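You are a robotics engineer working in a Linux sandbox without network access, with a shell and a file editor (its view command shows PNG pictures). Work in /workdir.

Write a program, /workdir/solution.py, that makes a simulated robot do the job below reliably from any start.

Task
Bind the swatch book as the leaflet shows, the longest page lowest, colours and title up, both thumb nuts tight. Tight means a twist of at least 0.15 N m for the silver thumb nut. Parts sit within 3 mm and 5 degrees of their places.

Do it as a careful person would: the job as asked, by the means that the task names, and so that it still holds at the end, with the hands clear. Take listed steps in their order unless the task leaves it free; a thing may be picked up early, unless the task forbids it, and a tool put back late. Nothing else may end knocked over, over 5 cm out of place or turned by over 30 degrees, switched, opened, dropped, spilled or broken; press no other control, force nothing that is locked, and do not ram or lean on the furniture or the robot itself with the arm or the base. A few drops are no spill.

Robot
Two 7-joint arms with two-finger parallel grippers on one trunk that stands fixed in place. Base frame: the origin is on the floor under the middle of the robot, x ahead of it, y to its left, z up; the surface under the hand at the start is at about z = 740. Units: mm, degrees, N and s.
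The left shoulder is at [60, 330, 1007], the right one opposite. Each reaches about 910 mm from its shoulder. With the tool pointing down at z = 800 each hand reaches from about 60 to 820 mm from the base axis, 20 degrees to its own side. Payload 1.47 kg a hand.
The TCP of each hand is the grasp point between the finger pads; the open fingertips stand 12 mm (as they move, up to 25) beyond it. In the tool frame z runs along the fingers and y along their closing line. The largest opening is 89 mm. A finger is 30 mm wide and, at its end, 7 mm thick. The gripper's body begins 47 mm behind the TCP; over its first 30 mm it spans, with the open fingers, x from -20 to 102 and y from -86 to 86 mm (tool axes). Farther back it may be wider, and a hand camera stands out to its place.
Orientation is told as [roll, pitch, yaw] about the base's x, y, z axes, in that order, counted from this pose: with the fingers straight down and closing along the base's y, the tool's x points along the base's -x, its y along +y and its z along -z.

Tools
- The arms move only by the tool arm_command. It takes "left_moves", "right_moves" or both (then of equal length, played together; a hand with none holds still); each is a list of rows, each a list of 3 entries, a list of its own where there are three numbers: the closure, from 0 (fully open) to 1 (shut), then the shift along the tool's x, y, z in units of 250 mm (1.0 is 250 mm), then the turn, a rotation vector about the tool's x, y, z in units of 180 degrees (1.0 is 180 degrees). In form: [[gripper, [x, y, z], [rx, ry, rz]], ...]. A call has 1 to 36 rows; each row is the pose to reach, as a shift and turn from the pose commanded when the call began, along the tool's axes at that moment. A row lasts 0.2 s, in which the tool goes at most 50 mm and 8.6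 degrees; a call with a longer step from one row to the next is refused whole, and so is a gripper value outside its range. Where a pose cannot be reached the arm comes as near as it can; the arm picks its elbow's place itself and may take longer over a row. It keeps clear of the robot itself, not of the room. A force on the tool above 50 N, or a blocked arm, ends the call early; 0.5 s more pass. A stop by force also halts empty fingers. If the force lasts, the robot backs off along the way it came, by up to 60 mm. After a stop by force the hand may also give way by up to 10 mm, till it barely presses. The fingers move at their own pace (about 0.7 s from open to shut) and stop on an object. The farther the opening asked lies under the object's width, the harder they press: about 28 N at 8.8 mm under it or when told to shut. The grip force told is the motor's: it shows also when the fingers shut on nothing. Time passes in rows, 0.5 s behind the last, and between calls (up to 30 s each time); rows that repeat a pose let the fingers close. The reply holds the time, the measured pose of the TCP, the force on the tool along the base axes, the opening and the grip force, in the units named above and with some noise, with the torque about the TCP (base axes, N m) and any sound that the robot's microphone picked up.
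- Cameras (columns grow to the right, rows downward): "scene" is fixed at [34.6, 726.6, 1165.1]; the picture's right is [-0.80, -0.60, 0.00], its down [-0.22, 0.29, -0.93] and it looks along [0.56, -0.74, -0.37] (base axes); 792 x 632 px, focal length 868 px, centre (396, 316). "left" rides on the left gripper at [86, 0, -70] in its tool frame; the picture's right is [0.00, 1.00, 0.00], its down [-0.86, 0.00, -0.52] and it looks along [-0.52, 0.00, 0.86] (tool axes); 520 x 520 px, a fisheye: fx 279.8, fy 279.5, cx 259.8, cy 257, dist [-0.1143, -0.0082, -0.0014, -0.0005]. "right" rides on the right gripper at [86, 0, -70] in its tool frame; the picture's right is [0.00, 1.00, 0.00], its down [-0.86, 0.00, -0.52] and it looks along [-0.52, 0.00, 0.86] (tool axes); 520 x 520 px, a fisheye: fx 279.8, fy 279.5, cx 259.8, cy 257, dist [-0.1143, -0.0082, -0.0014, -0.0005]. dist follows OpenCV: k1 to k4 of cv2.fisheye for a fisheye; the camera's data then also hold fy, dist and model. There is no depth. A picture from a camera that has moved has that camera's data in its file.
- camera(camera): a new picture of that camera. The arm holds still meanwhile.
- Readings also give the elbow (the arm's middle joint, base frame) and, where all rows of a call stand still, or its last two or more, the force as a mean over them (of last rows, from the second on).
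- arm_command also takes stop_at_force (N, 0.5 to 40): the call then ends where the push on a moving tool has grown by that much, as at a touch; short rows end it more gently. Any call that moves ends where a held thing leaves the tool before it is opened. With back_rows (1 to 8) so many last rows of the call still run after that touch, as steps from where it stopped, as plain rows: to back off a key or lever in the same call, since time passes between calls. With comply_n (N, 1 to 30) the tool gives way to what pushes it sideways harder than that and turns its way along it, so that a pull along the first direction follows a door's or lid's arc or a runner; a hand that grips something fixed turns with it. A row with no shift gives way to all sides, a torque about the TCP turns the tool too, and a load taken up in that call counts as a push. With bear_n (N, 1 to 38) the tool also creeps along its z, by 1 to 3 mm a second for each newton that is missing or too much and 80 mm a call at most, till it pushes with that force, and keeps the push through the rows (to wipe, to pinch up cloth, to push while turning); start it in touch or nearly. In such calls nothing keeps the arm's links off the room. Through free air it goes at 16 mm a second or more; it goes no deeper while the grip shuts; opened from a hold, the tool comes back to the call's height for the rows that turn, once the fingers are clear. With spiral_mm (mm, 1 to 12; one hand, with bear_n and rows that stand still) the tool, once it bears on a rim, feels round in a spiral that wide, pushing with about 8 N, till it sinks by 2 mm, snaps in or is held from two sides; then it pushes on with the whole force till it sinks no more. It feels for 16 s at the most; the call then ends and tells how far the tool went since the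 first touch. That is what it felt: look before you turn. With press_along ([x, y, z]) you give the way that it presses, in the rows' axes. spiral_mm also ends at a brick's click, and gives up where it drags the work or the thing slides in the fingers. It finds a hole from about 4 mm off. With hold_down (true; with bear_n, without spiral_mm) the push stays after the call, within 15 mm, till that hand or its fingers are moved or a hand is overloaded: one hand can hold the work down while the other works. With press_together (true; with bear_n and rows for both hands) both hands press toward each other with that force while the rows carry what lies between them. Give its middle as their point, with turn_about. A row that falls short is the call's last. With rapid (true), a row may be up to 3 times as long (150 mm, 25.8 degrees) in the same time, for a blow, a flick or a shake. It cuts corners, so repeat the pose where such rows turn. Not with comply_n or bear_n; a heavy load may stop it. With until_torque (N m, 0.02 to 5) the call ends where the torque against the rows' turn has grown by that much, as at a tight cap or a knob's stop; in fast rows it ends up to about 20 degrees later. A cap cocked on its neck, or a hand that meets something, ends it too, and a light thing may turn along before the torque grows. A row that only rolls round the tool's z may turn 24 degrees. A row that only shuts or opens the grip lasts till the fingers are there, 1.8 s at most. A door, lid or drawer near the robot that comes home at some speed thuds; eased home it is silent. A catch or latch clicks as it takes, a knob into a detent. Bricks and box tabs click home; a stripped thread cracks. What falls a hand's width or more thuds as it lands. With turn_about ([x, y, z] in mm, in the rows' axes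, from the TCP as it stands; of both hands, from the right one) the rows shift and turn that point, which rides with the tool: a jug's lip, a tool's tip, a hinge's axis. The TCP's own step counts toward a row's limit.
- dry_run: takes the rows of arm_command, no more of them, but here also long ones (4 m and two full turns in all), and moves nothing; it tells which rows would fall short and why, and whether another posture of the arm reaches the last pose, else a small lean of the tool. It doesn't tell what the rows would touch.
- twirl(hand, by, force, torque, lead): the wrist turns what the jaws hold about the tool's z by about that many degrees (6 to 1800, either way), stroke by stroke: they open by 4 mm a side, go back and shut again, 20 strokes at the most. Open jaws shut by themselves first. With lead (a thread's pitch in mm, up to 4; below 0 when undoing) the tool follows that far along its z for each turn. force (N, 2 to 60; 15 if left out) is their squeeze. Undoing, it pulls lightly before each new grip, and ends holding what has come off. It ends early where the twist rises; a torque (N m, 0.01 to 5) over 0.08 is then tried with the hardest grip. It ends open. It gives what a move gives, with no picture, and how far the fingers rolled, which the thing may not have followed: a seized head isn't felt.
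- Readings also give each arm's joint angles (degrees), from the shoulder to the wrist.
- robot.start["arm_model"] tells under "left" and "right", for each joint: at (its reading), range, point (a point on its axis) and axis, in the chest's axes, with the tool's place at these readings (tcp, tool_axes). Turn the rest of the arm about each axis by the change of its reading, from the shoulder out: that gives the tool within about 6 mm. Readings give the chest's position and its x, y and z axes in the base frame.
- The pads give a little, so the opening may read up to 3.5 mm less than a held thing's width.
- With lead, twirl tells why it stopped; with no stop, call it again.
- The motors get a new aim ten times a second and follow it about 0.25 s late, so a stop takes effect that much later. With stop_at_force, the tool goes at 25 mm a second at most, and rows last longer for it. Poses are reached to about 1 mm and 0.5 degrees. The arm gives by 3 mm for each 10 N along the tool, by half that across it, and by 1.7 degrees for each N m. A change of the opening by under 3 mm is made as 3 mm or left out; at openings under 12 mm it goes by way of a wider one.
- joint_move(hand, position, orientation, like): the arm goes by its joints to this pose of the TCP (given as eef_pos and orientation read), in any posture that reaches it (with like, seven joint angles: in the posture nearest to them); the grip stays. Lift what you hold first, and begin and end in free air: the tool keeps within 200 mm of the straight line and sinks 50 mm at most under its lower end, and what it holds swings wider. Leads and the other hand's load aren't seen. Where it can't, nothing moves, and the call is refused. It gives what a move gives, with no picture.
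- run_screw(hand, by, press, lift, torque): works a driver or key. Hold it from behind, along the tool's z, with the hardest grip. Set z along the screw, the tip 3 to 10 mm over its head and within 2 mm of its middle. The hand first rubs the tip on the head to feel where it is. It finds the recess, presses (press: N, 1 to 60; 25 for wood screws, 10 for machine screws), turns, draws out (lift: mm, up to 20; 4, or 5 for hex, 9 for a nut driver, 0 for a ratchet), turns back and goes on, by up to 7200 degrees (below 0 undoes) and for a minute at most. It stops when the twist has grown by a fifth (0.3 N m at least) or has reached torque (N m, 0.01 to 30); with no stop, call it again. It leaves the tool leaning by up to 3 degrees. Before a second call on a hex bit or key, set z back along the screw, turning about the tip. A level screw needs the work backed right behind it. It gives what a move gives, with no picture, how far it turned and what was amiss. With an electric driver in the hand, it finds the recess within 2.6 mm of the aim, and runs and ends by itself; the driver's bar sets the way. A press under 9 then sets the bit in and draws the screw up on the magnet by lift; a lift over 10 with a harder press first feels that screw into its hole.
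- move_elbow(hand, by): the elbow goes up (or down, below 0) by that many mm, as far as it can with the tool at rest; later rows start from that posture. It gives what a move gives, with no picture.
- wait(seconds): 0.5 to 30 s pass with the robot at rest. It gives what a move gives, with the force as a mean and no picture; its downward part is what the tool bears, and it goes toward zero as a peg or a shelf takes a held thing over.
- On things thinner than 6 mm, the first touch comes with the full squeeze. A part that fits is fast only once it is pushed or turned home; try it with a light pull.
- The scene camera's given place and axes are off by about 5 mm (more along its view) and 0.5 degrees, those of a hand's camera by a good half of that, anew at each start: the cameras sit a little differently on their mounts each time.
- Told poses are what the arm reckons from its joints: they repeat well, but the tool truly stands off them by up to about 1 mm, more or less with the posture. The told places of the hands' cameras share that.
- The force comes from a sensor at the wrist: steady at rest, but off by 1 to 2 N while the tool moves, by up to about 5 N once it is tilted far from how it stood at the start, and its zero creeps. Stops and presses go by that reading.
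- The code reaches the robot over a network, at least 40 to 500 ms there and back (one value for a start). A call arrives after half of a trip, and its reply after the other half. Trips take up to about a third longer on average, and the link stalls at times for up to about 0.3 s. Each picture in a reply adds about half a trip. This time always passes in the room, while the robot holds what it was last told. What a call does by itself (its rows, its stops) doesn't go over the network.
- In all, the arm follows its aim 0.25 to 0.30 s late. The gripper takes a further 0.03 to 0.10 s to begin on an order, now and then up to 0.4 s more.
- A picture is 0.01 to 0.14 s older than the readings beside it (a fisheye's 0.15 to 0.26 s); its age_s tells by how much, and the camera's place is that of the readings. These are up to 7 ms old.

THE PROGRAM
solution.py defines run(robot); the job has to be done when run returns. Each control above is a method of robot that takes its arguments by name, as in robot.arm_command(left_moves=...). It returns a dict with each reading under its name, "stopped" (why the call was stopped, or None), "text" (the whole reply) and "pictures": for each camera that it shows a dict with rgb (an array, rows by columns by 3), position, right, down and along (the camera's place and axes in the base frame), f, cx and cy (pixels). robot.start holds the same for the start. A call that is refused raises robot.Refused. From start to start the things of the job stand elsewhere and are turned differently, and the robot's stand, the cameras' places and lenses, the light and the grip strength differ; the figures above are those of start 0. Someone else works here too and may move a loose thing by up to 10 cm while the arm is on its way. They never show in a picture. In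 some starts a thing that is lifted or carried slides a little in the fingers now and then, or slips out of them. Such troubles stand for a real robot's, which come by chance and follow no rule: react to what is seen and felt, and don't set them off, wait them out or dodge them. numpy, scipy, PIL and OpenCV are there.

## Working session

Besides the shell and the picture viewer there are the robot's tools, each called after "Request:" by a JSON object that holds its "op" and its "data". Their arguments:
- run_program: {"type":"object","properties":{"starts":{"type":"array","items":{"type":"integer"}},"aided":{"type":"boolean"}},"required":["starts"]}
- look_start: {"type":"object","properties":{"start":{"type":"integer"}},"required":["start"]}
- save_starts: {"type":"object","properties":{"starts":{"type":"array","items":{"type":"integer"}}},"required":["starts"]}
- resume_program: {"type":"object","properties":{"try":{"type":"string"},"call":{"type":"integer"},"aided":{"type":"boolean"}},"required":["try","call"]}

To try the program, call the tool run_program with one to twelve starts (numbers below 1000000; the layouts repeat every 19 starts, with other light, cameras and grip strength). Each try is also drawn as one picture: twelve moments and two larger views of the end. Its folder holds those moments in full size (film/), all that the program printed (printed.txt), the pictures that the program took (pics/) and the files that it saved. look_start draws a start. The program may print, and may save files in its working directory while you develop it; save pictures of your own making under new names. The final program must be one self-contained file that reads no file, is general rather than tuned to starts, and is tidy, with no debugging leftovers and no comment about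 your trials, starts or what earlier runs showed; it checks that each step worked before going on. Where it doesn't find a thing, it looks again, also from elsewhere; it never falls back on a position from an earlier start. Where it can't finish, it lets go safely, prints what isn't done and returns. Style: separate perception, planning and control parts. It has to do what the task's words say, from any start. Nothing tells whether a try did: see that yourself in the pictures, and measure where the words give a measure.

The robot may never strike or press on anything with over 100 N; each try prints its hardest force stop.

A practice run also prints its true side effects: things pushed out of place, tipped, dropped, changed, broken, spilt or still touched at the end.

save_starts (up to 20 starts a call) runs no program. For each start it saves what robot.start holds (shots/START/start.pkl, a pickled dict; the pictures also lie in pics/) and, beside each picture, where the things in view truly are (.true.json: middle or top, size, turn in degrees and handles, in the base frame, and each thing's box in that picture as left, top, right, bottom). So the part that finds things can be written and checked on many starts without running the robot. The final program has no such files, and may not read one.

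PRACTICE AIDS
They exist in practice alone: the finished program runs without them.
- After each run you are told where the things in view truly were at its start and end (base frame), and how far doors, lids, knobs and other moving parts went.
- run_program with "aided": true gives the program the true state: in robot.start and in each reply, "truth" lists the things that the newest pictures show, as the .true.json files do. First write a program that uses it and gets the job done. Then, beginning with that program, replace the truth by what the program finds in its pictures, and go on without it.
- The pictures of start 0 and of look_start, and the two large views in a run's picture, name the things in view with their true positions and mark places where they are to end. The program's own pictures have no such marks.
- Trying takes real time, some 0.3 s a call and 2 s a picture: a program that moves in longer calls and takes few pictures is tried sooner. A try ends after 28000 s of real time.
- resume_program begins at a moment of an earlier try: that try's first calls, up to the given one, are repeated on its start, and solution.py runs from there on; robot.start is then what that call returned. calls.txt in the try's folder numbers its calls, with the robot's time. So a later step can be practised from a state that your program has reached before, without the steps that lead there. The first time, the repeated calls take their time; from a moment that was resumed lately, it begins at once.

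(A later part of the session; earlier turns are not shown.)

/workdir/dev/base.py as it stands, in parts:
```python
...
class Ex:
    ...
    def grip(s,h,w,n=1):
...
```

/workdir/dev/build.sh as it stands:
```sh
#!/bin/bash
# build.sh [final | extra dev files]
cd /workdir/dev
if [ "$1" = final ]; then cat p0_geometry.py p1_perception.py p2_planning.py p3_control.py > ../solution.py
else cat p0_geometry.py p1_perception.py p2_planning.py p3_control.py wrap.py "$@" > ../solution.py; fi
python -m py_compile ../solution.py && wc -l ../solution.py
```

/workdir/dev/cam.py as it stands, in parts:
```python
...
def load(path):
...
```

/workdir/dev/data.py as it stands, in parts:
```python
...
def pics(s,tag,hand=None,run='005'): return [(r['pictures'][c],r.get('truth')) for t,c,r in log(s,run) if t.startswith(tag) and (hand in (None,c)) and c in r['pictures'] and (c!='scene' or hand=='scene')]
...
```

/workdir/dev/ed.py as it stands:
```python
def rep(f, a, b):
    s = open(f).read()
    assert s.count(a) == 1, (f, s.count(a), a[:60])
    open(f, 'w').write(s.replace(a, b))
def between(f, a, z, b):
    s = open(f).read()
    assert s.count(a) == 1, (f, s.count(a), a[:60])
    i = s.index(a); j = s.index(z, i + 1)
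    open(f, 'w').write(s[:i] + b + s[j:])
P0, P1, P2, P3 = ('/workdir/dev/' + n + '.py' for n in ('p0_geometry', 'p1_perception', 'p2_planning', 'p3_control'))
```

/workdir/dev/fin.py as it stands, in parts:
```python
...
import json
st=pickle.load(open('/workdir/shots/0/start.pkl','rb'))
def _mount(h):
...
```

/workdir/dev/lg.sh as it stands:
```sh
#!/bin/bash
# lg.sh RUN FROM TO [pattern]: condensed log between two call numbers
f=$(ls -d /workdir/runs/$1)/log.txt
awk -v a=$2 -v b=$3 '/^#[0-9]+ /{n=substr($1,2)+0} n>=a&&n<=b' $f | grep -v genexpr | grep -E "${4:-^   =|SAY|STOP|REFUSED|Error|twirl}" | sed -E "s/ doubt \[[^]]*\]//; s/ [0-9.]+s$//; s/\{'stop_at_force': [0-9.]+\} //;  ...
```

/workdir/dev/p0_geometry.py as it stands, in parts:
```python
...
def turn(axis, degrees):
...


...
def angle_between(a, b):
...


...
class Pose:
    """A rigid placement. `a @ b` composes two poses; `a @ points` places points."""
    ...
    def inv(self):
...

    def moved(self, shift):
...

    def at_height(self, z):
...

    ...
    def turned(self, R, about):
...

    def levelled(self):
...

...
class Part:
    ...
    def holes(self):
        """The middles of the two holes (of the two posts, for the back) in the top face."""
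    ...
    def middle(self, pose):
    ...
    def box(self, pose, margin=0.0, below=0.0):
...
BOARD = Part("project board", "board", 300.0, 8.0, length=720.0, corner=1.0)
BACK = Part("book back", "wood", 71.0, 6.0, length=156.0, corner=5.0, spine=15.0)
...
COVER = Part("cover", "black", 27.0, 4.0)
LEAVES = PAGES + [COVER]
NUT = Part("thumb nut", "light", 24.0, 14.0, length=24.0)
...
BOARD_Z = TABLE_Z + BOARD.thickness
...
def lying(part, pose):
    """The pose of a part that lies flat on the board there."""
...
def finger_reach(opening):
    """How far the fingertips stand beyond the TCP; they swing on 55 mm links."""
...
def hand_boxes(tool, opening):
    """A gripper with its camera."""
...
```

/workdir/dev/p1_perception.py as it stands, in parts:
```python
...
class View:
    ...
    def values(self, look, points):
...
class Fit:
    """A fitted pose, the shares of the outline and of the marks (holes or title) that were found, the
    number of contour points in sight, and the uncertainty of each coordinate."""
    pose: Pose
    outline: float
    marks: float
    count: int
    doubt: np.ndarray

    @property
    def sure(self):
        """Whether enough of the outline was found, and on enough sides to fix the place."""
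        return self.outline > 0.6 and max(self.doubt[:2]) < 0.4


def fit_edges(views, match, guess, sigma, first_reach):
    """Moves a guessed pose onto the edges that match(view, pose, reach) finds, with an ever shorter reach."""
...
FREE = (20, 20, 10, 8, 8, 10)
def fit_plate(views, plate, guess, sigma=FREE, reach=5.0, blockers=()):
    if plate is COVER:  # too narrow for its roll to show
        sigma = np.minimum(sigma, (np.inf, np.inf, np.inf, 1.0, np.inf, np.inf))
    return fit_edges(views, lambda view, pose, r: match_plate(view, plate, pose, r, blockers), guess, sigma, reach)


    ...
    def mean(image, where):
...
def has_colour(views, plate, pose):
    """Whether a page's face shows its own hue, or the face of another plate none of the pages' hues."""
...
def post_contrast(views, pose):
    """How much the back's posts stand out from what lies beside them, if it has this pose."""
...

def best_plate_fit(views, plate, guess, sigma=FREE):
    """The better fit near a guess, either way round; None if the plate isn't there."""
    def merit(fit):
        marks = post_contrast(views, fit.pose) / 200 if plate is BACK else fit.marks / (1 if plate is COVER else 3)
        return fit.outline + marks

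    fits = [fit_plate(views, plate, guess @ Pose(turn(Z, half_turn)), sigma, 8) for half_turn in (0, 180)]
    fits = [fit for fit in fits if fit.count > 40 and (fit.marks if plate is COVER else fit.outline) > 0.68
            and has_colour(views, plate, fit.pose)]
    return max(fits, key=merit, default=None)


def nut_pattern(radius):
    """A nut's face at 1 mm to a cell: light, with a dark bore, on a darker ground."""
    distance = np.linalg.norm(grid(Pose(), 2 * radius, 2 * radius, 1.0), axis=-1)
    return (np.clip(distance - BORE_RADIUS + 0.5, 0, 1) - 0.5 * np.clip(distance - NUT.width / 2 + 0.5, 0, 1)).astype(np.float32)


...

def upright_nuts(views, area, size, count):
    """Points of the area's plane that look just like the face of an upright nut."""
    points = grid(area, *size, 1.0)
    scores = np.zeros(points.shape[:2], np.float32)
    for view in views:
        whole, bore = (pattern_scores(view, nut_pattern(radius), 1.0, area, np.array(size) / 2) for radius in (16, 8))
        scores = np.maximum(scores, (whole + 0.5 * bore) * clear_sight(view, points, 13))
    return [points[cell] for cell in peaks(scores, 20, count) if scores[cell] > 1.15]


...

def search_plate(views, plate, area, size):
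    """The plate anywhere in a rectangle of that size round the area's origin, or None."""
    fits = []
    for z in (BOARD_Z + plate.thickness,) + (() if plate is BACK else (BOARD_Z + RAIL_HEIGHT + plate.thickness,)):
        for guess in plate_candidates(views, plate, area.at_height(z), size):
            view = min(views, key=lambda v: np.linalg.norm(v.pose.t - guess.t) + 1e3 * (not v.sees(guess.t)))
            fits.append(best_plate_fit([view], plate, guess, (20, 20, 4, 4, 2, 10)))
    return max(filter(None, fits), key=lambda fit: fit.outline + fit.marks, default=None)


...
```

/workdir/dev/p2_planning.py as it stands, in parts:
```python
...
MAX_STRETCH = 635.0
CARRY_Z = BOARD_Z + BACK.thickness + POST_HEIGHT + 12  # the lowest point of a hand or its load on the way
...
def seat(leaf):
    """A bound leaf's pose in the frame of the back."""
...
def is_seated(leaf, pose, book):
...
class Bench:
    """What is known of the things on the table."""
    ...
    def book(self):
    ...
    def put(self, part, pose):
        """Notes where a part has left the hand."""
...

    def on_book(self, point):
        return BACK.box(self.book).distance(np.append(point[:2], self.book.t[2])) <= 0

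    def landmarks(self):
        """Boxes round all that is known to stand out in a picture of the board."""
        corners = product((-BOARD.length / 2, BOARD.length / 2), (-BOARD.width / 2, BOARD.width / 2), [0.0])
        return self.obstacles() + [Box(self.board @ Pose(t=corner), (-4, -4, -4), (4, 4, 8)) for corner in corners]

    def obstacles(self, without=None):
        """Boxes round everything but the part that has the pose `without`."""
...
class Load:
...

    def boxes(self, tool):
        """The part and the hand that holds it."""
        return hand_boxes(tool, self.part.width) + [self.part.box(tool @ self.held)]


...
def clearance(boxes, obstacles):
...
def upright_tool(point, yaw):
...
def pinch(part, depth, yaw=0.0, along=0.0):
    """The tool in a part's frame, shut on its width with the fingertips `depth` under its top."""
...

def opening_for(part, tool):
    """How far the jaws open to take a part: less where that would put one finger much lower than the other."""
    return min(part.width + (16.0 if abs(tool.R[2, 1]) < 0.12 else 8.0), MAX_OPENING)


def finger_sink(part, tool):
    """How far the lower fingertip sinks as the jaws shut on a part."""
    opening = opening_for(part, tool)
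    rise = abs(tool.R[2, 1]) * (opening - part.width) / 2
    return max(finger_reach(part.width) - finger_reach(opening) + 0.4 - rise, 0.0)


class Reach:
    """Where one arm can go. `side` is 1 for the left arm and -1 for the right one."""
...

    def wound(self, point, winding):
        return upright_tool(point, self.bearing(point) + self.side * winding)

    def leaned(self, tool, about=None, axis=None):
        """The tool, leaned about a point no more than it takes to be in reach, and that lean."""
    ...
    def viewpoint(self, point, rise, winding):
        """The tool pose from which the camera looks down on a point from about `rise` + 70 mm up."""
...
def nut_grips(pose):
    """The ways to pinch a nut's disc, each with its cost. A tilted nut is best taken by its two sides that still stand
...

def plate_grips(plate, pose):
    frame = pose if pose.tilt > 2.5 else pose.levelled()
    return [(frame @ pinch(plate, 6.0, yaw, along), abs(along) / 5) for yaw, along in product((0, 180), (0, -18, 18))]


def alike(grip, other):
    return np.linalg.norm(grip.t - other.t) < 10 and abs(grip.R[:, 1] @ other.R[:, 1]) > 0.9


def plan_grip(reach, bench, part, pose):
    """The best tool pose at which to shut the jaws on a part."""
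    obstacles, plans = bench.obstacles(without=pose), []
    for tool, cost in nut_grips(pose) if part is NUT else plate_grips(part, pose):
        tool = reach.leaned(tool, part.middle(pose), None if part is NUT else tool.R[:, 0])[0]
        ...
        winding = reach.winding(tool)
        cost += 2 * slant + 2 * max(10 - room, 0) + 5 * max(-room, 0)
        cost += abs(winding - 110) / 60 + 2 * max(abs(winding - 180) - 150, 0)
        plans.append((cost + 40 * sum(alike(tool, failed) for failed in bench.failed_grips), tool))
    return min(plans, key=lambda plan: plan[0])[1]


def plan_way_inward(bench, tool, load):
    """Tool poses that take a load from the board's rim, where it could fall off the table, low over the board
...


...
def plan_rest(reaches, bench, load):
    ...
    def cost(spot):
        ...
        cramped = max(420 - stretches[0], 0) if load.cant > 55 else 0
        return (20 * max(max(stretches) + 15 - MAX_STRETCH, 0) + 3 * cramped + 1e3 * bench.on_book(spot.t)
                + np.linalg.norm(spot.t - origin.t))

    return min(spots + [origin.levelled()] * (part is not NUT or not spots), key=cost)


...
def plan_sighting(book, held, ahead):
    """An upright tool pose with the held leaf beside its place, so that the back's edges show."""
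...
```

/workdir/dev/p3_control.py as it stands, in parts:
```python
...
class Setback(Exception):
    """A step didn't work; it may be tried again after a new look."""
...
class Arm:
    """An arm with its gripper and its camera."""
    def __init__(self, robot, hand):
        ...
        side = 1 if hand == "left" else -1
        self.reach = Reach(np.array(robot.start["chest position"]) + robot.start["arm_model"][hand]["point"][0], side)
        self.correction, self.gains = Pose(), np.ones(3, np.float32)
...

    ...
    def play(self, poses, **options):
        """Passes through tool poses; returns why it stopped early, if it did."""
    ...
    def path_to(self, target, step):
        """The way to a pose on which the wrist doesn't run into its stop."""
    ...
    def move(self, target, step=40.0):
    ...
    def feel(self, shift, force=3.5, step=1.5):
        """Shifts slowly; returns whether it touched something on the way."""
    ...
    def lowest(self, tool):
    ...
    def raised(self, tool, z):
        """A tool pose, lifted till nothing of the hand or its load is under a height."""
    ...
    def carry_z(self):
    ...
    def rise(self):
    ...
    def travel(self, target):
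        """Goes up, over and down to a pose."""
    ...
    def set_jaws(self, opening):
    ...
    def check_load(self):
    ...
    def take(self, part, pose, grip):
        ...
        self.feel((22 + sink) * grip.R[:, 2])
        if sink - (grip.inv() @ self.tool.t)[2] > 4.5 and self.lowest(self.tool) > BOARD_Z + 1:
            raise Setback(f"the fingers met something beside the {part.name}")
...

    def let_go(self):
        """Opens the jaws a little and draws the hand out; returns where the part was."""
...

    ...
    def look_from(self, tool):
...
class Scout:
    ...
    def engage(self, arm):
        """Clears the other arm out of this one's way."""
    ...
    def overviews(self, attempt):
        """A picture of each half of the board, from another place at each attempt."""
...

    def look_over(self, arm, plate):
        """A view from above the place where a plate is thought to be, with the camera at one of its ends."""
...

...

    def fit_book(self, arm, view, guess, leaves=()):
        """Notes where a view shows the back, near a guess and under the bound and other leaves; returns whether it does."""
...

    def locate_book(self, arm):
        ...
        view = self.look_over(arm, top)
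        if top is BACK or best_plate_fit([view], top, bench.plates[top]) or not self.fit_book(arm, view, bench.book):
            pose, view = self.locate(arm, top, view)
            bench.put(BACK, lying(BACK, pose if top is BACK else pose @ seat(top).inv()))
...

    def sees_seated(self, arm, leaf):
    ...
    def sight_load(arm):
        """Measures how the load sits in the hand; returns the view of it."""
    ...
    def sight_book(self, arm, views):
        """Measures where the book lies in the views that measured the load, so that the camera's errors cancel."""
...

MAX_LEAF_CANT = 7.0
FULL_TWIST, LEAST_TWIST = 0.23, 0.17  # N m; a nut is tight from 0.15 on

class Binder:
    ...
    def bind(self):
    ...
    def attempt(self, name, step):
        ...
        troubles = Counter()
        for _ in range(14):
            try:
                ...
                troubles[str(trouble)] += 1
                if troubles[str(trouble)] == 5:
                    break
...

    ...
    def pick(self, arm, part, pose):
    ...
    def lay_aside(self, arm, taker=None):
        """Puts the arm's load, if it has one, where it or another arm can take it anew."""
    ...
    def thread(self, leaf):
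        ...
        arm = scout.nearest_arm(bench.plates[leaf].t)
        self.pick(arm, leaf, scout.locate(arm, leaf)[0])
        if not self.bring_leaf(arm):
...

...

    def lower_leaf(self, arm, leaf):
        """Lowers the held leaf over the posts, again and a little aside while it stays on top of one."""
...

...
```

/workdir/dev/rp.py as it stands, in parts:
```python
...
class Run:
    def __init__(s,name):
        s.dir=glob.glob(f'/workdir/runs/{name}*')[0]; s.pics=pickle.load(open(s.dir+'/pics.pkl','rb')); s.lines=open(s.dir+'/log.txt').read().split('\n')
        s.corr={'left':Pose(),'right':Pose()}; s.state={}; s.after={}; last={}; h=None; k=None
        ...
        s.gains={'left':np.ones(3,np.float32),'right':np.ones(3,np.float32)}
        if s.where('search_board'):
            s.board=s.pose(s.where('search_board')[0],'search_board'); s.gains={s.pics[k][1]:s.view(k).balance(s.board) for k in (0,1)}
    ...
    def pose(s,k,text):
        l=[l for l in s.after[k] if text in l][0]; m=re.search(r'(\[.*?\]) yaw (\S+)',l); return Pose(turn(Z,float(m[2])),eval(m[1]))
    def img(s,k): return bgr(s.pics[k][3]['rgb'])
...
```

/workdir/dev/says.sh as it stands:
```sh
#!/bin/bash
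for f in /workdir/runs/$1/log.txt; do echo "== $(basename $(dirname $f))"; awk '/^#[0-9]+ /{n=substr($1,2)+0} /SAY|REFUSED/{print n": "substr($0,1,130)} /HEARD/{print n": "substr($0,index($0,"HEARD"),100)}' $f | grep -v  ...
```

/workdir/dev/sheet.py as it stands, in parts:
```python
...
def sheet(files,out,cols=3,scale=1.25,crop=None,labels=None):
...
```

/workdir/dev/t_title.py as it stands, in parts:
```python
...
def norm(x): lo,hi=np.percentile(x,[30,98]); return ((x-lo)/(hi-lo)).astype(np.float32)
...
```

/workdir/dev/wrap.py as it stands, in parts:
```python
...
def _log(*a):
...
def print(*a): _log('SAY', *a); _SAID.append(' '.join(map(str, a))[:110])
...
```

```bash
cd /workdir/dev; ./says.sh '025*' | sed 's/SAY //; s/To thread the [a-z ]*: //' | cut -c1-90 | paste -sd'|' | sed 's/|== /\n/g'
```

```text
== 025_start11|80: DROP blue page [-13.0, 6.0, 70.0] 0|82: the blue page slipped out of the fingers|135: DROP teal page [173.0, -78.0, 69.0] -3|137: the teal page slipped out of the fingers|151: the fingers met something beside the teal page|163: the fingers met something beside the teal page|175: the fingers met something beside the teal page|188: the fingers met something beside the teal page|200: the fingers met something beside the teal page|206: Not done: thread the teal page; thread the orange page; thread the pink page; thread 
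025_start12|71: CANT blue page -18|84: the blue page slipped out of the fingers|96: the fingers met something beside the blue page|136: CANT teal page -12|196: DROP orange page [11.0, 24.0, 69.0] 0|198: the orange page slipped out of the fingers|269: the orange page can't be made out|328: the orange page can't be made out|398: the orange page can't be made out|469: the orange page can't be made out|527: the orange page can't be made out|533: Not done: thread the orange page; thread the pink page; thread the cover; tighten the
025_start15|75: DROP blue page [-12.0, 13.0, 68.0] 0|77: the blue page slipped out of the fingers|95: the fingers met something beside the blue page|108: the fingers met something beside the blue page|120: the fingers met something beside the blue page|136: the fingers met something beside the blue page|149: the fingers met something beside the blue page|155: Not done: thread the blue page; thread the teal page; thread the orange page; thread 
025_start16|71: CANT blue page -14|126: CANT teal page -9|186: DROP orange page [162.0, 2.0, 68.0] 1|188: the orange page slipped out of the fingers|240: DROP pink page [-189.0, -26.0, 68.0] -2|242: the pink page slipped out of the fingers|291: DROP cover [40.0, 21.0, 71.0] 0|293: the cover slipped out of the fingers|332: the fingers didn't shut on the cover|349: the fingers didn't shut on the cover|365: the fingers didn't shut on the cover|381: the fingers didn't shut on the cover|401: the fingers didn't shut on the cover|407: Not done: thread the cover; tighten the left thumb nut; tighten the right thumb nut
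025_start17|70: CANT blue page 19|119: CANT teal page -11|183: DROP orange page [131.0, -4.0, 68.0] 1|185: the orange page slipped out of the fingers|228: DROP pink page [-13.0, -6.0, 68.0] 0|230: the pink page slipped out of the fingers|275: DROP cover [12.0, -6.0, 69.0] 0|277: the cover slipped out of the fingers|302: the fingers met something beside the cover|323: the fingers met something beside the cover|348: the fingers met something beside the cover|376: the fingers met something beside the cover|404: the fingers met something beside the cover|410: Not done: thread the cover; tighten the left thumb nut; tighten the right thumb nut
025_start2|91: CANT blue page -12|155: DROP teal page [118.0, -14.0, 70.0] -2|157: the teal page slipped out of the fingers|203: DROP orange page [12.0, -3.0, 69.0] 0|205: the orange page slipped out of the fingers|217: the fingers met something beside the orange page|230: the fingers met something beside the orange page|244: the fingers met something beside the orange page|261: the fingers met something beside the orange page|275: the fingers met something beside the orange page|299: Not done: thread the orange page; thread the pink page; thread the cover; tighten the
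025_start20|85: DROP blue page [-164.0, 47.0, 68.0] 2|87: the blue page slipped out of the fingers|106: the blue page slipped out of the fingers|118: the fingers met something beside the blue page|130: the fingers met something beside the blue page|142: the fingers met something beside the blue page|189: DROP teal page [89.0, -32.0, 69.0] -2|191: the teal page slipped out of the fingers|208: the fingers didn't shut on the teal page|221: the fingers met something beside the teal page|241: the fingers didn't shut on the teal page|256: the fingers didn't shut on the teal page|273: the fingers didn't shut on the teal page|290: the fingers didn't shut on the teal page|296: Not done: thread the teal page; thread the orange page; thread the pink page; thread 
025_start38|78: DROP blue page [-67.0, 6.0, 69.0] 1|80: the blue page slipped out of the fingers|96: the fingers didn't shut on the blue page|144: DROP teal page [80.0, -27.0, 69.0] -1|146: the teal page slipped out of the fingers|184: the teal page stands on a post|225: CANT orange page 7|283: DROP pink page [-12.0, 18.0, 69.0] 0|285: the pink page slipped out of the fingers|303: the fingers met something beside the pink page|315: the fingers met something beside the pink page|328: the fingers met something beside the pink page|343: the fingers didn't shut on the pink page|361: the fingers didn't shut on the pink page|384: the book isn't where it was|435: CANT cover 5
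025_start5|71: CANT blue page -14|128: CANT teal page 17|185: DROP orange page [170.0, -5.0, 68.0] 1|187: the orange page slipped out of the fingers|231: DROP pink page [-141.0, -15.0, 70.0] -2|233: the pink page slipped out of the fingers|289: DROP cover [93.0, 28.0, 67.0] 0|291: the cover slipped out of the fingers|313: the fingers didn't shut on the cover|330: the cover slipped out of the fingers|349: the fingers met something beside the cover|364: the fingers met something beside the cover|381: the fingers met something beside the cover|395: the fingers met something beside the cover|410: the fingers didn't shut on the cover|427: the fingers didn't shut on the cover|444: the fingers didn't shut on the cover
025_start7|66: CANT blue page -14|79: the blue page slipped out of the fingers|90: the fingers met something beside the blue page|102: the fingers met something beside the blue page|115: the fingers met something beside the blue page|127: the fingers met something beside the blue page|140: the fingers met something beside the blue page|146: Not done: thread the blue page; thread the teal page; thread the orange page; thread 
```

```bash
cd /workdir/dev; for s in 7 12; do W=175 ./lg.sh 025_start$s $([ $s = 7 ] && echo "72 90" || echo "77 85") '.' | sed -E 's/ J \[[^]]*\]//; s/<[a-z_0-9<]* pos/ pos/'; echo; done; cat > b.py <<'E'
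from rp import *
ims=[];labs=[]
for s,n in ((11,151),(12,269),(15,95),(16,332),(17,302),(2,217),(20,118),(20,208),(38,303),(5,313),(5,349),(7,90)):
    r=Run(f'025_start{s}/..//025_start{s}/.') if 0 else Run.__new__(Run); Run.__init__(r,f'025_start{s}' ) if s!=2 else Run.__init__(r,'025_start[2]')
    if not r.dir.endswith(f'start{s}'): r.pics=pickle.load(open(f'/workdir/runs/025_start{s}/pics.pkl','rb'))
    ks=[k for k,p in enumerate(r.pics) if p[0]<=n and 'look_over' in p[2]]
    ims.append(r.img(ks[-1])[70:390,100:420]); labs.append(f'{s}:{n}')
sheet(ims,'/workdir/v1.png',4,1.2,labels=labs)
E
sed -i "s#s.dir=glob.glob(f'/workdir/runs/{name}\*')\[0\]#s.dir=sorted(glob.glob(f'/workdir/runs/{name}*'))[0]#" rp.py; python b.py
```

```text
#72 t105 l 1 set_jaws pos [534.1 169.8 776.0] rpy [-0.4 -14.3 88.3] w 59.2 F [0.0 0.3 -0.6]
#73 t107 l 6 move pos [534.1 170.6 841.0] rpy [-0.3 -14.4 88.2] w 59.2 F [-0.1 0.3 -1.0]
#74 t108 l 1 move pos [534.2 170.0 852.2] rpy [-0.4 -14.4 88.2] w 59.2 F [-0.1 -0.2 -0.6]
#75 t110 l 7 arrive pos [433.4 -7.7 838.4] rpy [0.1 0.2 85.8] w 59.2 F [-0.3 -0.3 -0.2]
#76 t111 l 3 arrive pos [433.6 -7.7 811.9] rpy [0.1 0.1 85.8] w 59.2 F [-0.1 -0.5 -0.4]
#77 t112 l 1 look pos [434.0 -7.2 812.3] rpy [0.1 0.1 85.8] w 59.2 F [0.0 -0.4 -0.5]
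#78 PIC 19 left look<sight_load<bring_leaf<bring2
   = fit_plate<fit_held_plate blue page [434.3 -6.9 797.7] yaw -94.2 tilt 14.3 out 1.00 marks 0.66 n 170 moved [0.4 0.3 0.1]
#79 t114 l 4 move pos [433.8 -7.2 852.2] rpy [0.2 -0.2 85.8] w 48.8 F [-0.2 -0.1 -0.3]  STOP stopped in row 4: 
SAY To thread the blue page: the blue page slipped out of the fingers
#80 t118 l 14 move pos [490.3 500.4 957.9] rpy [0.3 0.2 131.2] w 48.8 F [-0.1 -0.1 0.0]
#81 t120 l joint_move straighten pos [510.4 230.4 966.3] rpy [-0.1 -0.1 137.4] w 48.8 F [-0.9 -0.6 -0.4]
#82 t122 r joint_move straighten pos [510.2 -230.9 966.7] rpy [-0.1 0.2 -137.7] w 88.8 F [0.3 0.0 0.2]
#83 t125 l 7 move pos [490.0 498.0 956.8] rpy [0.1 0.3 131.9] w 48.8 F [-0.1 -0.1 -0.1]
#84 t127 r 7 look_from pos [432.6 -6.9 810.2] rpy [0.0 -0.1 -93.7] w 88.8 F [0.1 -0.1 0.3]
#85 t129 r 1 look pos [432.6 -6.5 810.3] rpy [0.0 0.0 -93.9] w 88.8 F [0.0 0.1 0.1]
#86 PIC 20 right look<look_from<look_over<locate
   = best_plate_fit<locate blue page [434.4 -8.6 755.2] yaw -93.8 tilt 0.0 out 0.99 marks 1.00 n 200
#87 t130 r 1 set_jaws pos [432.6 -6.6 810.2] rpy [0.0 0.0 -93.9] w 74.7 F [-0.1 0.1 0.1]
#88 t131 r 1 take pos [434.7 -9.3 809.2] rpy [0.0 0.0 -93.9] w 74.7 F [0.1 0.2 0.0]
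#89 t132 r 2 take pos [434.5 -8.1 792.2] rpy [0.0 0.0 -93.9] w 74.7 F [0.1 0.1 0.1]
#90 t137 r 18 feel pos [434.6 -8.0 771.0] rpy [0.1 0.0 -93.9] w 74.7 F [-0.4 0.0 0.9] STOP stopped in row 18
SAY To thread the blue page: the fingers met something beside the blue page

#77 t105 l 1 settle pos [584.2 326.9 795.6] rpy [-0.3 -18.1 103.2] w 74.8 F [-0.4 0.0 0.1]
#78 t110 l 18 feel pos [582.3 334.8 770.3] rpy [-0.3 -18.1 103.2] w 74.8 F [-0.4 0.0 0.1]
#79 t110 l 1 take pos [582.9 332.5 774.6] rpy [-0.3 -18.1 103.2] w 74.8 F [-0.3 -0.2 0.0]
#80 t111 l 1 set_jaws pos [583.0 332.5 774.6] rpy [-0.3 -18.1 103.2] w 58.7 F [-0.6 -0.1 0.2]
#81 t113 l 6 move pos [582.8 333.2 842.3] rpy [-0.3 -18.1 103.2] w 58.7 F [-0.5 -0.3 -0.2]
#82 t114 l 2 move pos [583.0 333.2 856.2] rpy [-0.3 -18.1 103.2] w 58.7 F [-0.5 -0.1 -0.3]
#83 t116 l 7 arrive pos [534.7 136.5 837.3] rpy [0.1 -0.3 101.4] w 58.7 F [-0.5 -0.2 0.0]
#84 t118 l 3 arrive pos [533.5 135.8 812.1] rpy [-0.1 0.2 101.4] w 48.8 F [-0.6 -0.1 0.1]  STOP stopped in row 3: the held thing l
SAY To thread the blue page: the blue page slipped out of the fingers
#85 t120 l 10 move pos [489.7 500.3 956.9] rpy [0.0 -0.1 131.7] w 48.8 F [-0.5 -0.1 0.1]
```

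View /workdir/v1.png

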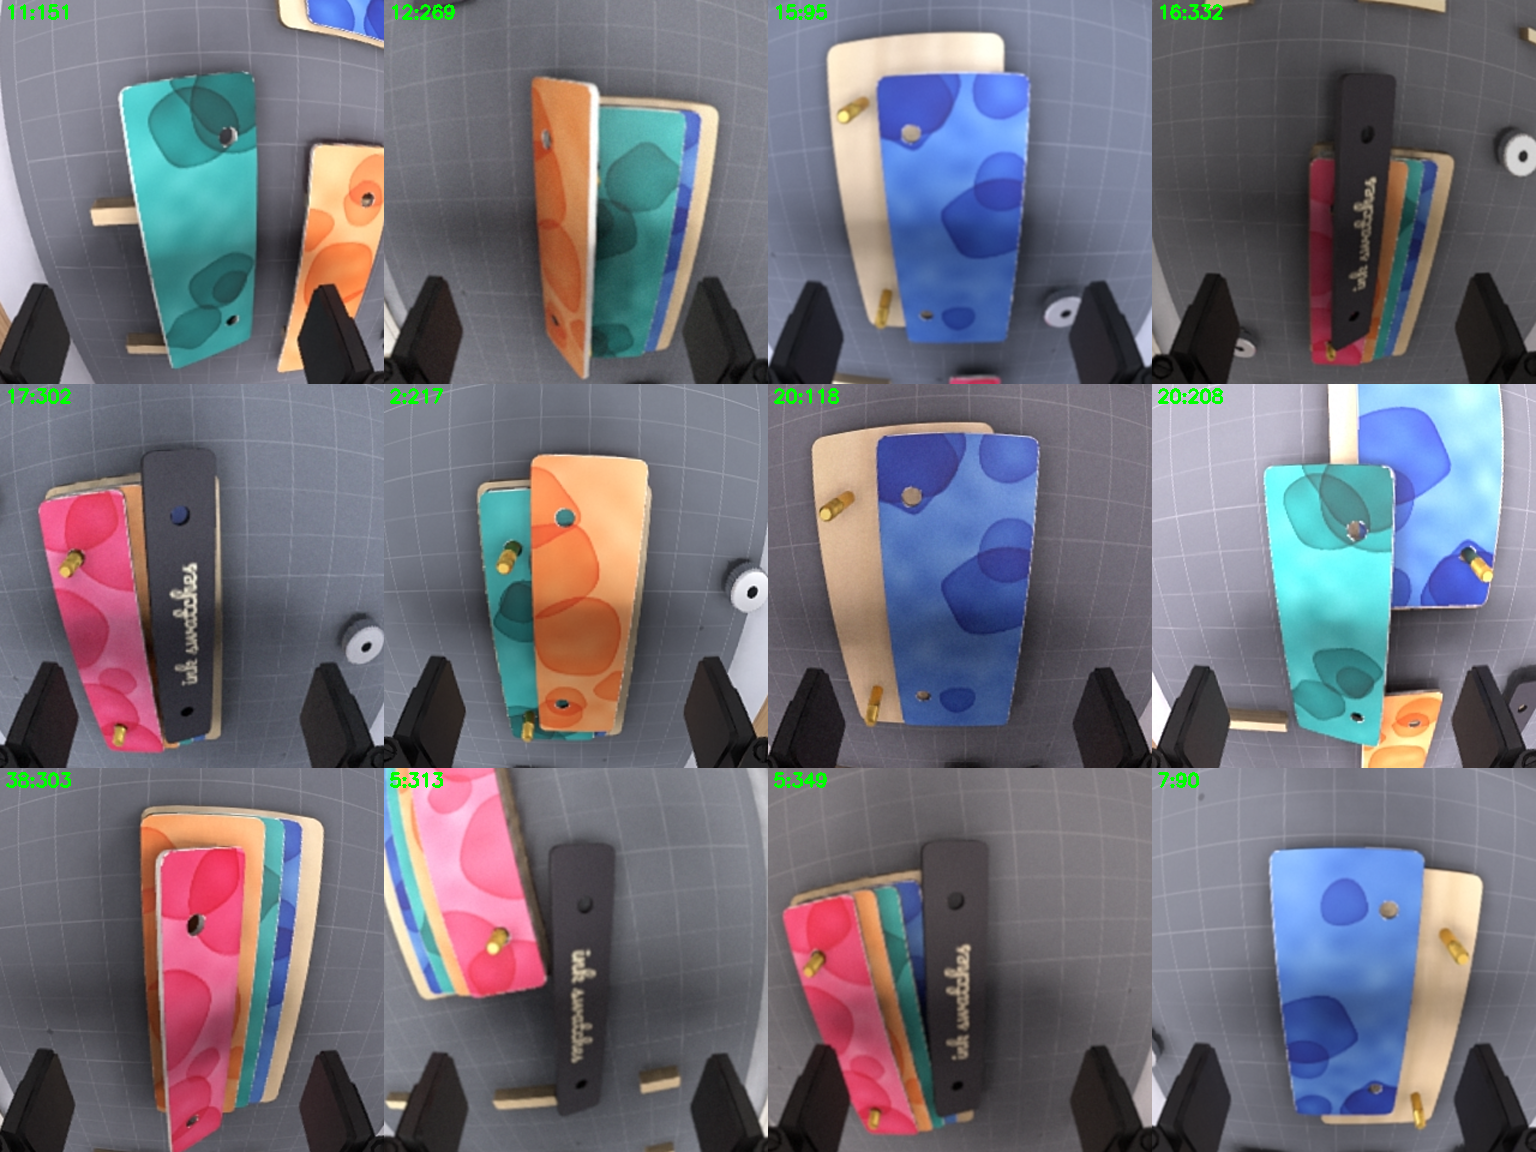

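```bash
cd /workdir/dev; cat > a.py <<'E'
from ed import *
# ---- perception
rep(P1,'''    if plate is COVER:  # too narrow for its roll to show''','''    if plate is COVER and len(views) == 1:  # too narrow for its roll to show''')
between(P1,'def best_plate_fit(','def nut_pattern','''def best_plate_fit(views, plate, guesses, sigma=FREE):
    """The best fit near any of the guesses, either way round; None if the plate isn't there."""
    def merit(fit):
        marks = post_contrast(views, fit.pose) / 200 if plate is BACK else fit.marks / (1 if plate is COVER else 3)
        return fit.outline + marks

    fits = [fit_plate(views, plate, guess @ Pose(turn(Z, half_turn)), sigma, 8) for guess, half_turn in product(guesses, (0, 180))]
    fits = [fit for fit in fits if fit.count > 40 and (fit.marks if plate is COVER else fit.outline) > 0.68
            and has_colour(views, plate, fit.pose)]
    return max(fits, key=merit, default=None)


def leanings(pose):
    """Guesses at how a leaf may lie at a place, if it leans on something."""
    return [pose.levelled().at_height(BOARD_Z + height) @ Pose(turn(X, roll))
            for height, roll in product((8, 22), range(-48, 49, 12))]


''')
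rep(P1,'''best_plate_fit([view], plate, guess, (20, 20, 4, 4, 2, 10)))
    return max(filter(None, fits), key=lambda fit: fit.outline + fit.marks, default=None)
''','''best_plate_fit([view], plate, leanings(guess) if leaning else [guess], (20, 20, 4, 4, 2, 10)))
    return max(filter(None, fits), key=lambda fit: fit.outline + fit.marks, default=None)
''')
rep(P1,'def search_plate(views, plate, area, size):','def search_plate(views, plate, area, size, leaning=False):')
# ---- planning
between(P2,'    def on_book(self, point):','    def landmarks','''    def on_rails(self, leaf):
        offsets = [rails.inv() @ self.plates[leaf] for rails in self.rails.values()]
        return any(np.linalg.norm(off.t[:2]) < leaf.width / 4 and abs(off.yaw) < 8 and off.tilt < 4 for off in offsets)

''')
rep(P2,'''    def boxes(self, tool):
        """The part and the hand''','''    @property
    def square(self):
        """Whether a leaf sits so that it can be laid over the posts."""
        return self.cant < 7 and abs(self.held.t[0]) < 30

    def boxes(self, tool):
        """The part and the hand''')
between(P2,'def opening_for(','def finger_sink','''def opening_for(part, tool):
    """How far the jaws open to take a part: less where the fingertips have to land close beside it."""
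    return part.width + (16.0 if part not in LEAVES and abs(tool.R[2, 1]) < 0.12 else 8.0)


''')
between(P2,'def plate_grips(','def alike','''def plate_grips(plate, pose):
    """The ways to pinch a plate's long edges, each with its cost. Where the fingertips have no room beside a leaf,
    the hand may roll or go to one of its ends."""
    frame = pose if pose.tilt > 2.5 else pose.levelled()
    ends, rolls = ((-75, -62, 62, 75), (0, -10, 10, -20, 20)) if plate in LEAVES else ((), [0])
    return [(frame @ Pose(turn(X, roll)) @ pinch(plate, 6.0, yaw, along), abs(along) / 5 + 15 * (along in ends))
            for yaw, along, roll in product((0, 180), (0, -18, 18, *ends), rolls)]


''')
between(P2,'    obstacles, plans = bench.obstacles(without=pose), []','        cost += abs(winding - 110)','''    obstacles, plans = bench.obstacles(without=pose) + [BOARD.box(bench.board)] * (part in LEAVES), []
    for tool, cost in nut_grips(pose) if part is NUT else plate_grips(part, pose):
        tool = reach.leaned(tool, part.middle(pose), None if part is NUT else tool.R[:, 0])[0]
        slant = abs(tool.R[:, 1] @ pose.R[:, 2])
        tool = tool @ Pose(t=slant * part.width / 2 * abs(tool.R[:, 2] @ pose.R[:, 2]) * Z)
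        room = clearance(hand_boxes(tool, opening_for(part, tool)), obstacles)
        cost += 24 * slant + 2 * max(10 - room, 0) + 5 * max(-room, 0) + reach.strain(tool)
''')
rep(P2,'''        cost += abs(winding - 110) / 60 + 2 * max(abs(winding - 180) - 150, 0)
''','')
rep(P2,'''    def wound(self, point, winding):''','''    def strain(self, tool):
        """A cost that grows as the wrist nears its stop."""
        winding = self.winding(tool)
        return abs(winding - 110) / 60 + 2 * max(abs(winding - 180) - 150, 0)

    def wound(self, point, winding):''')
rep(P2,'''def plan_way_inward(''','''def plan_shove(reach, book, leaf, pose):
    """The shut fingers beside a leaf's higher long edge, and the way that pushes it off what it leans on.
    A level leaf is pushed away from the posts."""
    away = pose.R[:, 2] if abs(pose.R[2, 1]) > 0.1 else pose.t - book @ BACK.holes().mean(0)
    across = pose.levelled().R[:, 1]
    way = across if across @ away > 0 else -across
    tip = pose.t - np.sign(across @ way) * leaf.width / 2 * pose.R[:, 1] - 12 * way
    roll = turn(np.cross(Z, way), min(np.degrees(abs(pose.R[2, 1])), 20))
    tools = [upright_tool(tip + finger_reach(0) * Z, pose.yaw + half_turn).turned(roll, tip) for half_turn in (0, 180)]
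    return reach.leaned(min(tools, key=reach.strain), tip)[0], way


def plan_way_inward(''')
rep(P2,'''        return (20 * max(max(stretches) + 15 - MAX_STRETCH, 0) + 3 * cramped + 1e3 * bench.on_book(spot.t)
                + np.linalg.norm(spot.t - origin.t))

    return min(spots + [origin.levelled()] * (part is not NUT or not spots), key=cost)
''','''        return 20 * max(max(stretches) + 15 - MAX_STRETCH, 0) + 3 * cramped + np.linalg.norm(spot.t - origin.t)

    return min(spots, key=cost, default=origin.levelled())
''')
# ---- control
rep(P3,'''        if sink - (grip.inv() @ self.tool.t)[2] > 4.5 and self.lowest(self.tool) > BOARD_Z + 1:''','''        short = sink - (grip.inv() @ self.tool.t)[2]
        if short > (8.0 if part in LEAVES else 4.5) and self.lowest(self.tool) > BOARD_Z + 1:''')
rep(P3,'''    def let_go(self):''','''    def shove(self, tool, way, distance):
        """Pushes along a level way with shut fingers, which feel their way down over what is under them."""
        self.rise()
        self.set_jaws(0)
        self.travel(tool.moved(15 * Z))
        for depth in [25] + [6] * int(distance / 10):
            if self.feel(-depth * Z):
                self.play([self.tool.moved(Z)])
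            if self.feel(10 * way):
                break
        self.play([self.tool.moved(-4 * way)])
        self.rise()

    def let_go(self):''')
between(P3,'    def look_over(self, arm, plate):','    def fit_book(','''    def look_over(self, arm, plate, aside=0):
        """A view from above the place where a plate is thought to be, with the camera at one of its ends."""
        pose, reach = self.bench.plates[plate].levelled(), arm.reach
        tools = [upright_tool(pose @ (0, aside, 60), pose.yaw + half_turn) for half_turn in (0, 180)]
        tool = min(tools, key=lambda tool: abs(reach.winding(tool) - 140))
        return self.engage(arm).look_from(reach.leaned(tool, tool.t - 60 * Z)[0])

    def search(self, arm, plate):
        """Looks for a plate that isn't where it was: first nearby, then all over the board."""
        last, leaning = self.bench.plates[plate], plate in LEAVES and plate not in self.bench.bound
        view = arm.look_from(arm.reach.viewpoint(last.t, 190, 150))
        fit = search_plate([view], plate, last.levelled(), (420, 420), leaning)
        for attempt in range(4):
            fit = fit or search_plate(self.overviews(attempt), plate, self.bench.board, (900, 500), leaning)
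        if fit is None:
            raise Setback(f"the {plate.name} wasn't found")
        return fit.pose

    def locate(self, arm, plate, asides=(0,), views=None):
        """The pose of a plate, and a view from close above that shows it."""
        for _ in range(4):
            guess, views = self.bench.plates[plate], views or [self.look_over(arm, plate, aside) for aside in asides]
            fit = best_plate_fit(views, plate, [guess] + leanings(guess) * (len(views) > 1))
            self.bench.plates[plate] = fit.pose if fit else self.search(arm, plate)
            if fit and np.linalg.norm((fit.pose.t - guess.t)[:2]) < 20:
                return fit.pose, views[-1]
            views = None
        raise Setback(f"the {plate.name} can't be made out")

    def locate_leaf(self, arm, leaf):
        """The pose of a loose leaf. Off the rails it may lean on something, which takes a view from either side."""
        if self.bench.on_rails(leaf):
            self.locate(arm, leaf)
        if not self.bench.on_rails(leaf):
            self.locate(arm, leaf, (-40, 40))
        return self.bench.plates[leaf]

''')
rep(P3,'best_plate_fit([view], top, bench.plates[top])','best_plate_fit([view], top, [bench.plates[top]])')
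rep(P3,'self.locate(arm, top, view)','self.locate(arm, top, views=[view])')
rep(P3,'MAX_LEAF_CANT = 7.0\n','')
between(P3,'        self.pick(arm, leaf, scout.locate(arm, leaf)[0])','    def lower_leaf','''        pose = scout.locate_leaf(arm, leaf)
        if not is_seated(leaf, pose, bench.book):
            if not (self.fetch_leaf(arm, leaf, pose) and self.bring_leaf(arm)):
                self.lay_aside(arm)
                return False
            self.lower_leaf(arm, leaf)
            arm.let_go()
            bench.put(leaf, bench.book @ seat(leaf))
        if not scout.sees_seated(arm, leaf):
            raise Setback(f"the {leaf.name} doesn't lie on the stack")
        bench.bound.append(leaf)
        return True

    def fetch_leaf(self, arm, leaf, pose):
        """Takes a leaf, or only pushes it towards a flat place if it leans steeply or gave no grip; returns whether it is held."""
        bench = self.bench
        steep = abs(pose.R[2, 1]) > 0.55
        if steep or (len(bench.failed_grips) > 1 and not bench.on_rails(leaf)):
            bench.failed_grips.clear()
            tool, way = plan_shove(arm.reach, bench.book, leaf, pose)
            arm.shove(tool, way, leaf.width / 2 + 8)
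            bench.put(leaf, pose.moved((leaf.width / 2 + 4) * way))
            return False
        self.pick(arm, leaf, pose)
        return True

    def bring_leaf(self, arm):
        """Carries the held leaf over the book and measures both; returns whether it can be laid as it sits."""
        load, views = arm.load, []
        for go, ahead in ((arm.arrive, -22), (arm.move, 26)):
            if load.square:
                go(arm.raised(plan_sighting(self.bench.book, load.held, ahead), CARRY_Z))
                views.append(self.scout.sight_load(arm))
        if load.square:
            self.scout.sight_book(arm, views)
        return load.square

''')
rep(P3,'for _ in range(14):','for _ in range(20):')
rep(P3,'if troubles[str(trouble)] == 5:','if troubles[str(trouble)] == 7:')
E
python a.py; grep -n "on_book" p*.py
cat > x_leaf.py <<'E'

_CAP = 1500
def _test(robot):
    b = Binder(robot); bench = b.bench
    rng = np.random.default_rng(int(np.asarray(robot.start['pictures']['left']['rgb']).sum()) % 100000)
    drops = {leaf: 2 for leaf in LEAVES}
    bring, locate, take, shove = b.bring_leaf, b.scout.locate_leaf, Arm.take, Arm.shove
    def rel(pose):
        at = bench.book.inv() @ pose
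        return f"{[int(round(v)) for v in at.t]} y{at.yaw:.0f} r{np.degrees(np.arcsin(at.R[2, 1])):.0f} p{np.degrees(np.arcsin(at.R[2, 0])):.0f}"
    def locate2(arm, leaf):
        pose = locate(arm, leaf)
        T = [t for t in (_PICS[-1][4] or []) if t['name'].startswith(leaf.look) and ('page' in t['name'] or 'cover' in t['name'])]
        if not bench.on_rails(leaf):
            _log('SAY SEEN', rel(pose), *[f"err {[int(round(v)) for v in leaf.middle(pose) - t['centre']]} {pose.tilt - t['tilt']:.0f}" for t in T])
        return pose
    def take2(arm, part, pose, grip):
        g = pose.inv() @ grip
        if part in LEAVES and not bench.on_rails(part): _log('SAY GRIP', round(g.t[0]), round(angle_between(g.R[:, 2], -Z)), round(angle_between(grip.R[:, 2], -Z)))
        return take(arm, part, pose, grip)
    def shove2(arm, *a): _log('SAY SHOVE'); return shove(arm, *a)
    def bring2(arm):
        leaf = arm.load.part
        if drops[leaf] and arm.load.square:
            drops[leaf] -= 1
            end = arm.raised(plan_sighting(bench.book, arm.load.held, rng.uniform(-24, 30)), arm.carry_z() - rng.uniform(0, 25))
            way = arm.path_to(end, 10.0); k = min(int(rng.uniform(0, 1.3) * len(way)), len(way) - 1)
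            arm.move(way[k]); _log('SAY DROP', leaf.name)
            arm.set_jaws(leaf.width + 10); arm.set_jaws(leaf.width - 10); arm.check_load()
        return bring(arm)
    Arm.take, Arm.shove, b.bring_leaf, b.scout.locate_leaf, b.fasten = take2, shove2, bring2, locate2, lambda post: True
    b.bind(); _SAID[:] = [_SAID[-1][:40]]
E
./build.sh x_leaf.py
cat > leafs.sh <<'E'
#!/bin/bash
./says.sh "$1" | sed -E 's/SAY //; s/To thread the [a-z ]*: //; s/the fingers didn.t shut.*/NOGRIP/; s/the fingers met some.*/MET/; s/the [a-z ]* slipped out.*/out/; s/ page//; s/, / /g; s/^[0-9]+: (GRIP|NOGRIP|MET|out|SHOVE|DROP)/\1/; s/: SEEN//' | cut -c1-70 | paste -sd'|' | sed -E 's/\|?== /\n/g; s/\|DROP ([a-z]+)\|out/\n  \1/g'
E
chmod +x leafs.sh
```

```text
1924 ../solution.py
```

```bash
cd /workdir/dev; cat > b.py <<'E'
from rp import *
st=pickle.load(open('/workdir/shots/0/start.pkl','rb'))
R=[Reach(np.array(st['chest position'])+st['arm_model'][h]['point'][0],s) for h,s in (('left',1),('right',-1))]
seen=set()
for d in sorted(glob.glob('/workdir/runs/01[67]*')+glob.glob('/workdir/runs/02[35]*')):
    s=int(d.split('start')[1])%19
    if s in seen: continue
    seen.add(s); L=open(d+'/log.txt').read().split('\n'); P=lambda t:(lambda m:Pose(turn(Z,float(m[2])),eval(m[1])))(re.search(r'(\[.*?\]) yaw (\S+)',[l for l in L if t in l and 'None' not in l][0]))
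    b=Bench(); b.board=P('search_board'); b.rails={l:P('survey '+l.name).at_height(759) for l in LEAVES}; b.put(BACK,lying(BACK,P('survey book back')))
    for l in LEAVES: b.plates[l]=b.rails[l].moved(l.thickness*Z)
    b.nuts=[Pose(t=(*p,762)) for p in eval(re.search(r'(\[.*\])',[l for l in L if 'upright_nuts' in l][0])[1])]
    print(s,end=': ')
    for l in LEAVES:
        n=b.plates[l]; reach=min(R,key=lambda r:np.linalg.norm(r.shoulder-n.t)); t0=time.time(); g=n.inv()@plan_grip(reach,b,l,n); dt=time.time()-t0
        try: off=np.linalg.norm((P('locate '+l.name).t-n.t)[:2])
        except Exception: off=-1
        print(f"{g.t[0]:.0f}/{angle_between(g.R[:,2],-Z):.0f}/{off:.0f}",end=' ')
    print(f'{dt:.1f}s')
print(plan_shove(R[0],b.book,COVER,b.book@Pose(turn(X,20),(0,-10,12)))[0].t)
E
python b.py
```

```text
0: 0/0/4 0/0/3 0/0/2 0/0/5 0/0/3 0.1s
1: 0/0/3 0/0/3 0/0/2 0/0/3 0/4/3 0.1s
2: 0/0/3 0/0/4 0/0/4 0/0/4 0/17/1 0.1s
3: 0/0/4 0/0/3 0/0/1 0/0/6 0/0/4 0.1s
4: 0/0/4 0/0/8 0/0/5 0/0/4 0/0/5 0.1s
5: 0/0/1 0/0/3 0/0/2 0/0/2 0/0/2 0.1s
6: 0/0/5 0/0/7 0/0/7 0/0/6 0/0/6 0.1s
7: 0/0/4 0/0/3 0/0/1 0/0/6 0/0/1 0.1s
8: 0/0/3 0/0/4 0/0/3 0/0/3 0/0/6 0.1s
9: 0/0/2 0/0/1 0/0/3 0/0/4 0/0/5 0.1s
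11: 0/0/3 0/0/3 0/0/1 0/0/4 0/0/2 0.1s
13: 0/0/2 0/0/1 0/0/1 0/0/2 0/0/1 0.1s
10: 0/0/5 0/0/2 0/0/2 0/0/5 0/0/2 0.1s
12: 0/0/2 0/0/3 0/0/4 0/0/2 0/0/5 0.1s
14: 0/0/2 0/0/5 0/0/5 0/0/2 0/0/5 0.1s
15: 0/0/-1 0/0/5 0/0/-1 0/0/6 0/0/-1 0.1s
16: 0/0/4 0/0/5 0/0/4 0/0/4 0/1/4 0.1s
17: 0/0/1 0/0/4 0/0/4 0/0/1 0/0/3 0.1s
18: 0/0/3 0/0/0 0/0/2 0/0/3 0/0/2 0.1s
[602.01 -31.52 793.3 ]
```

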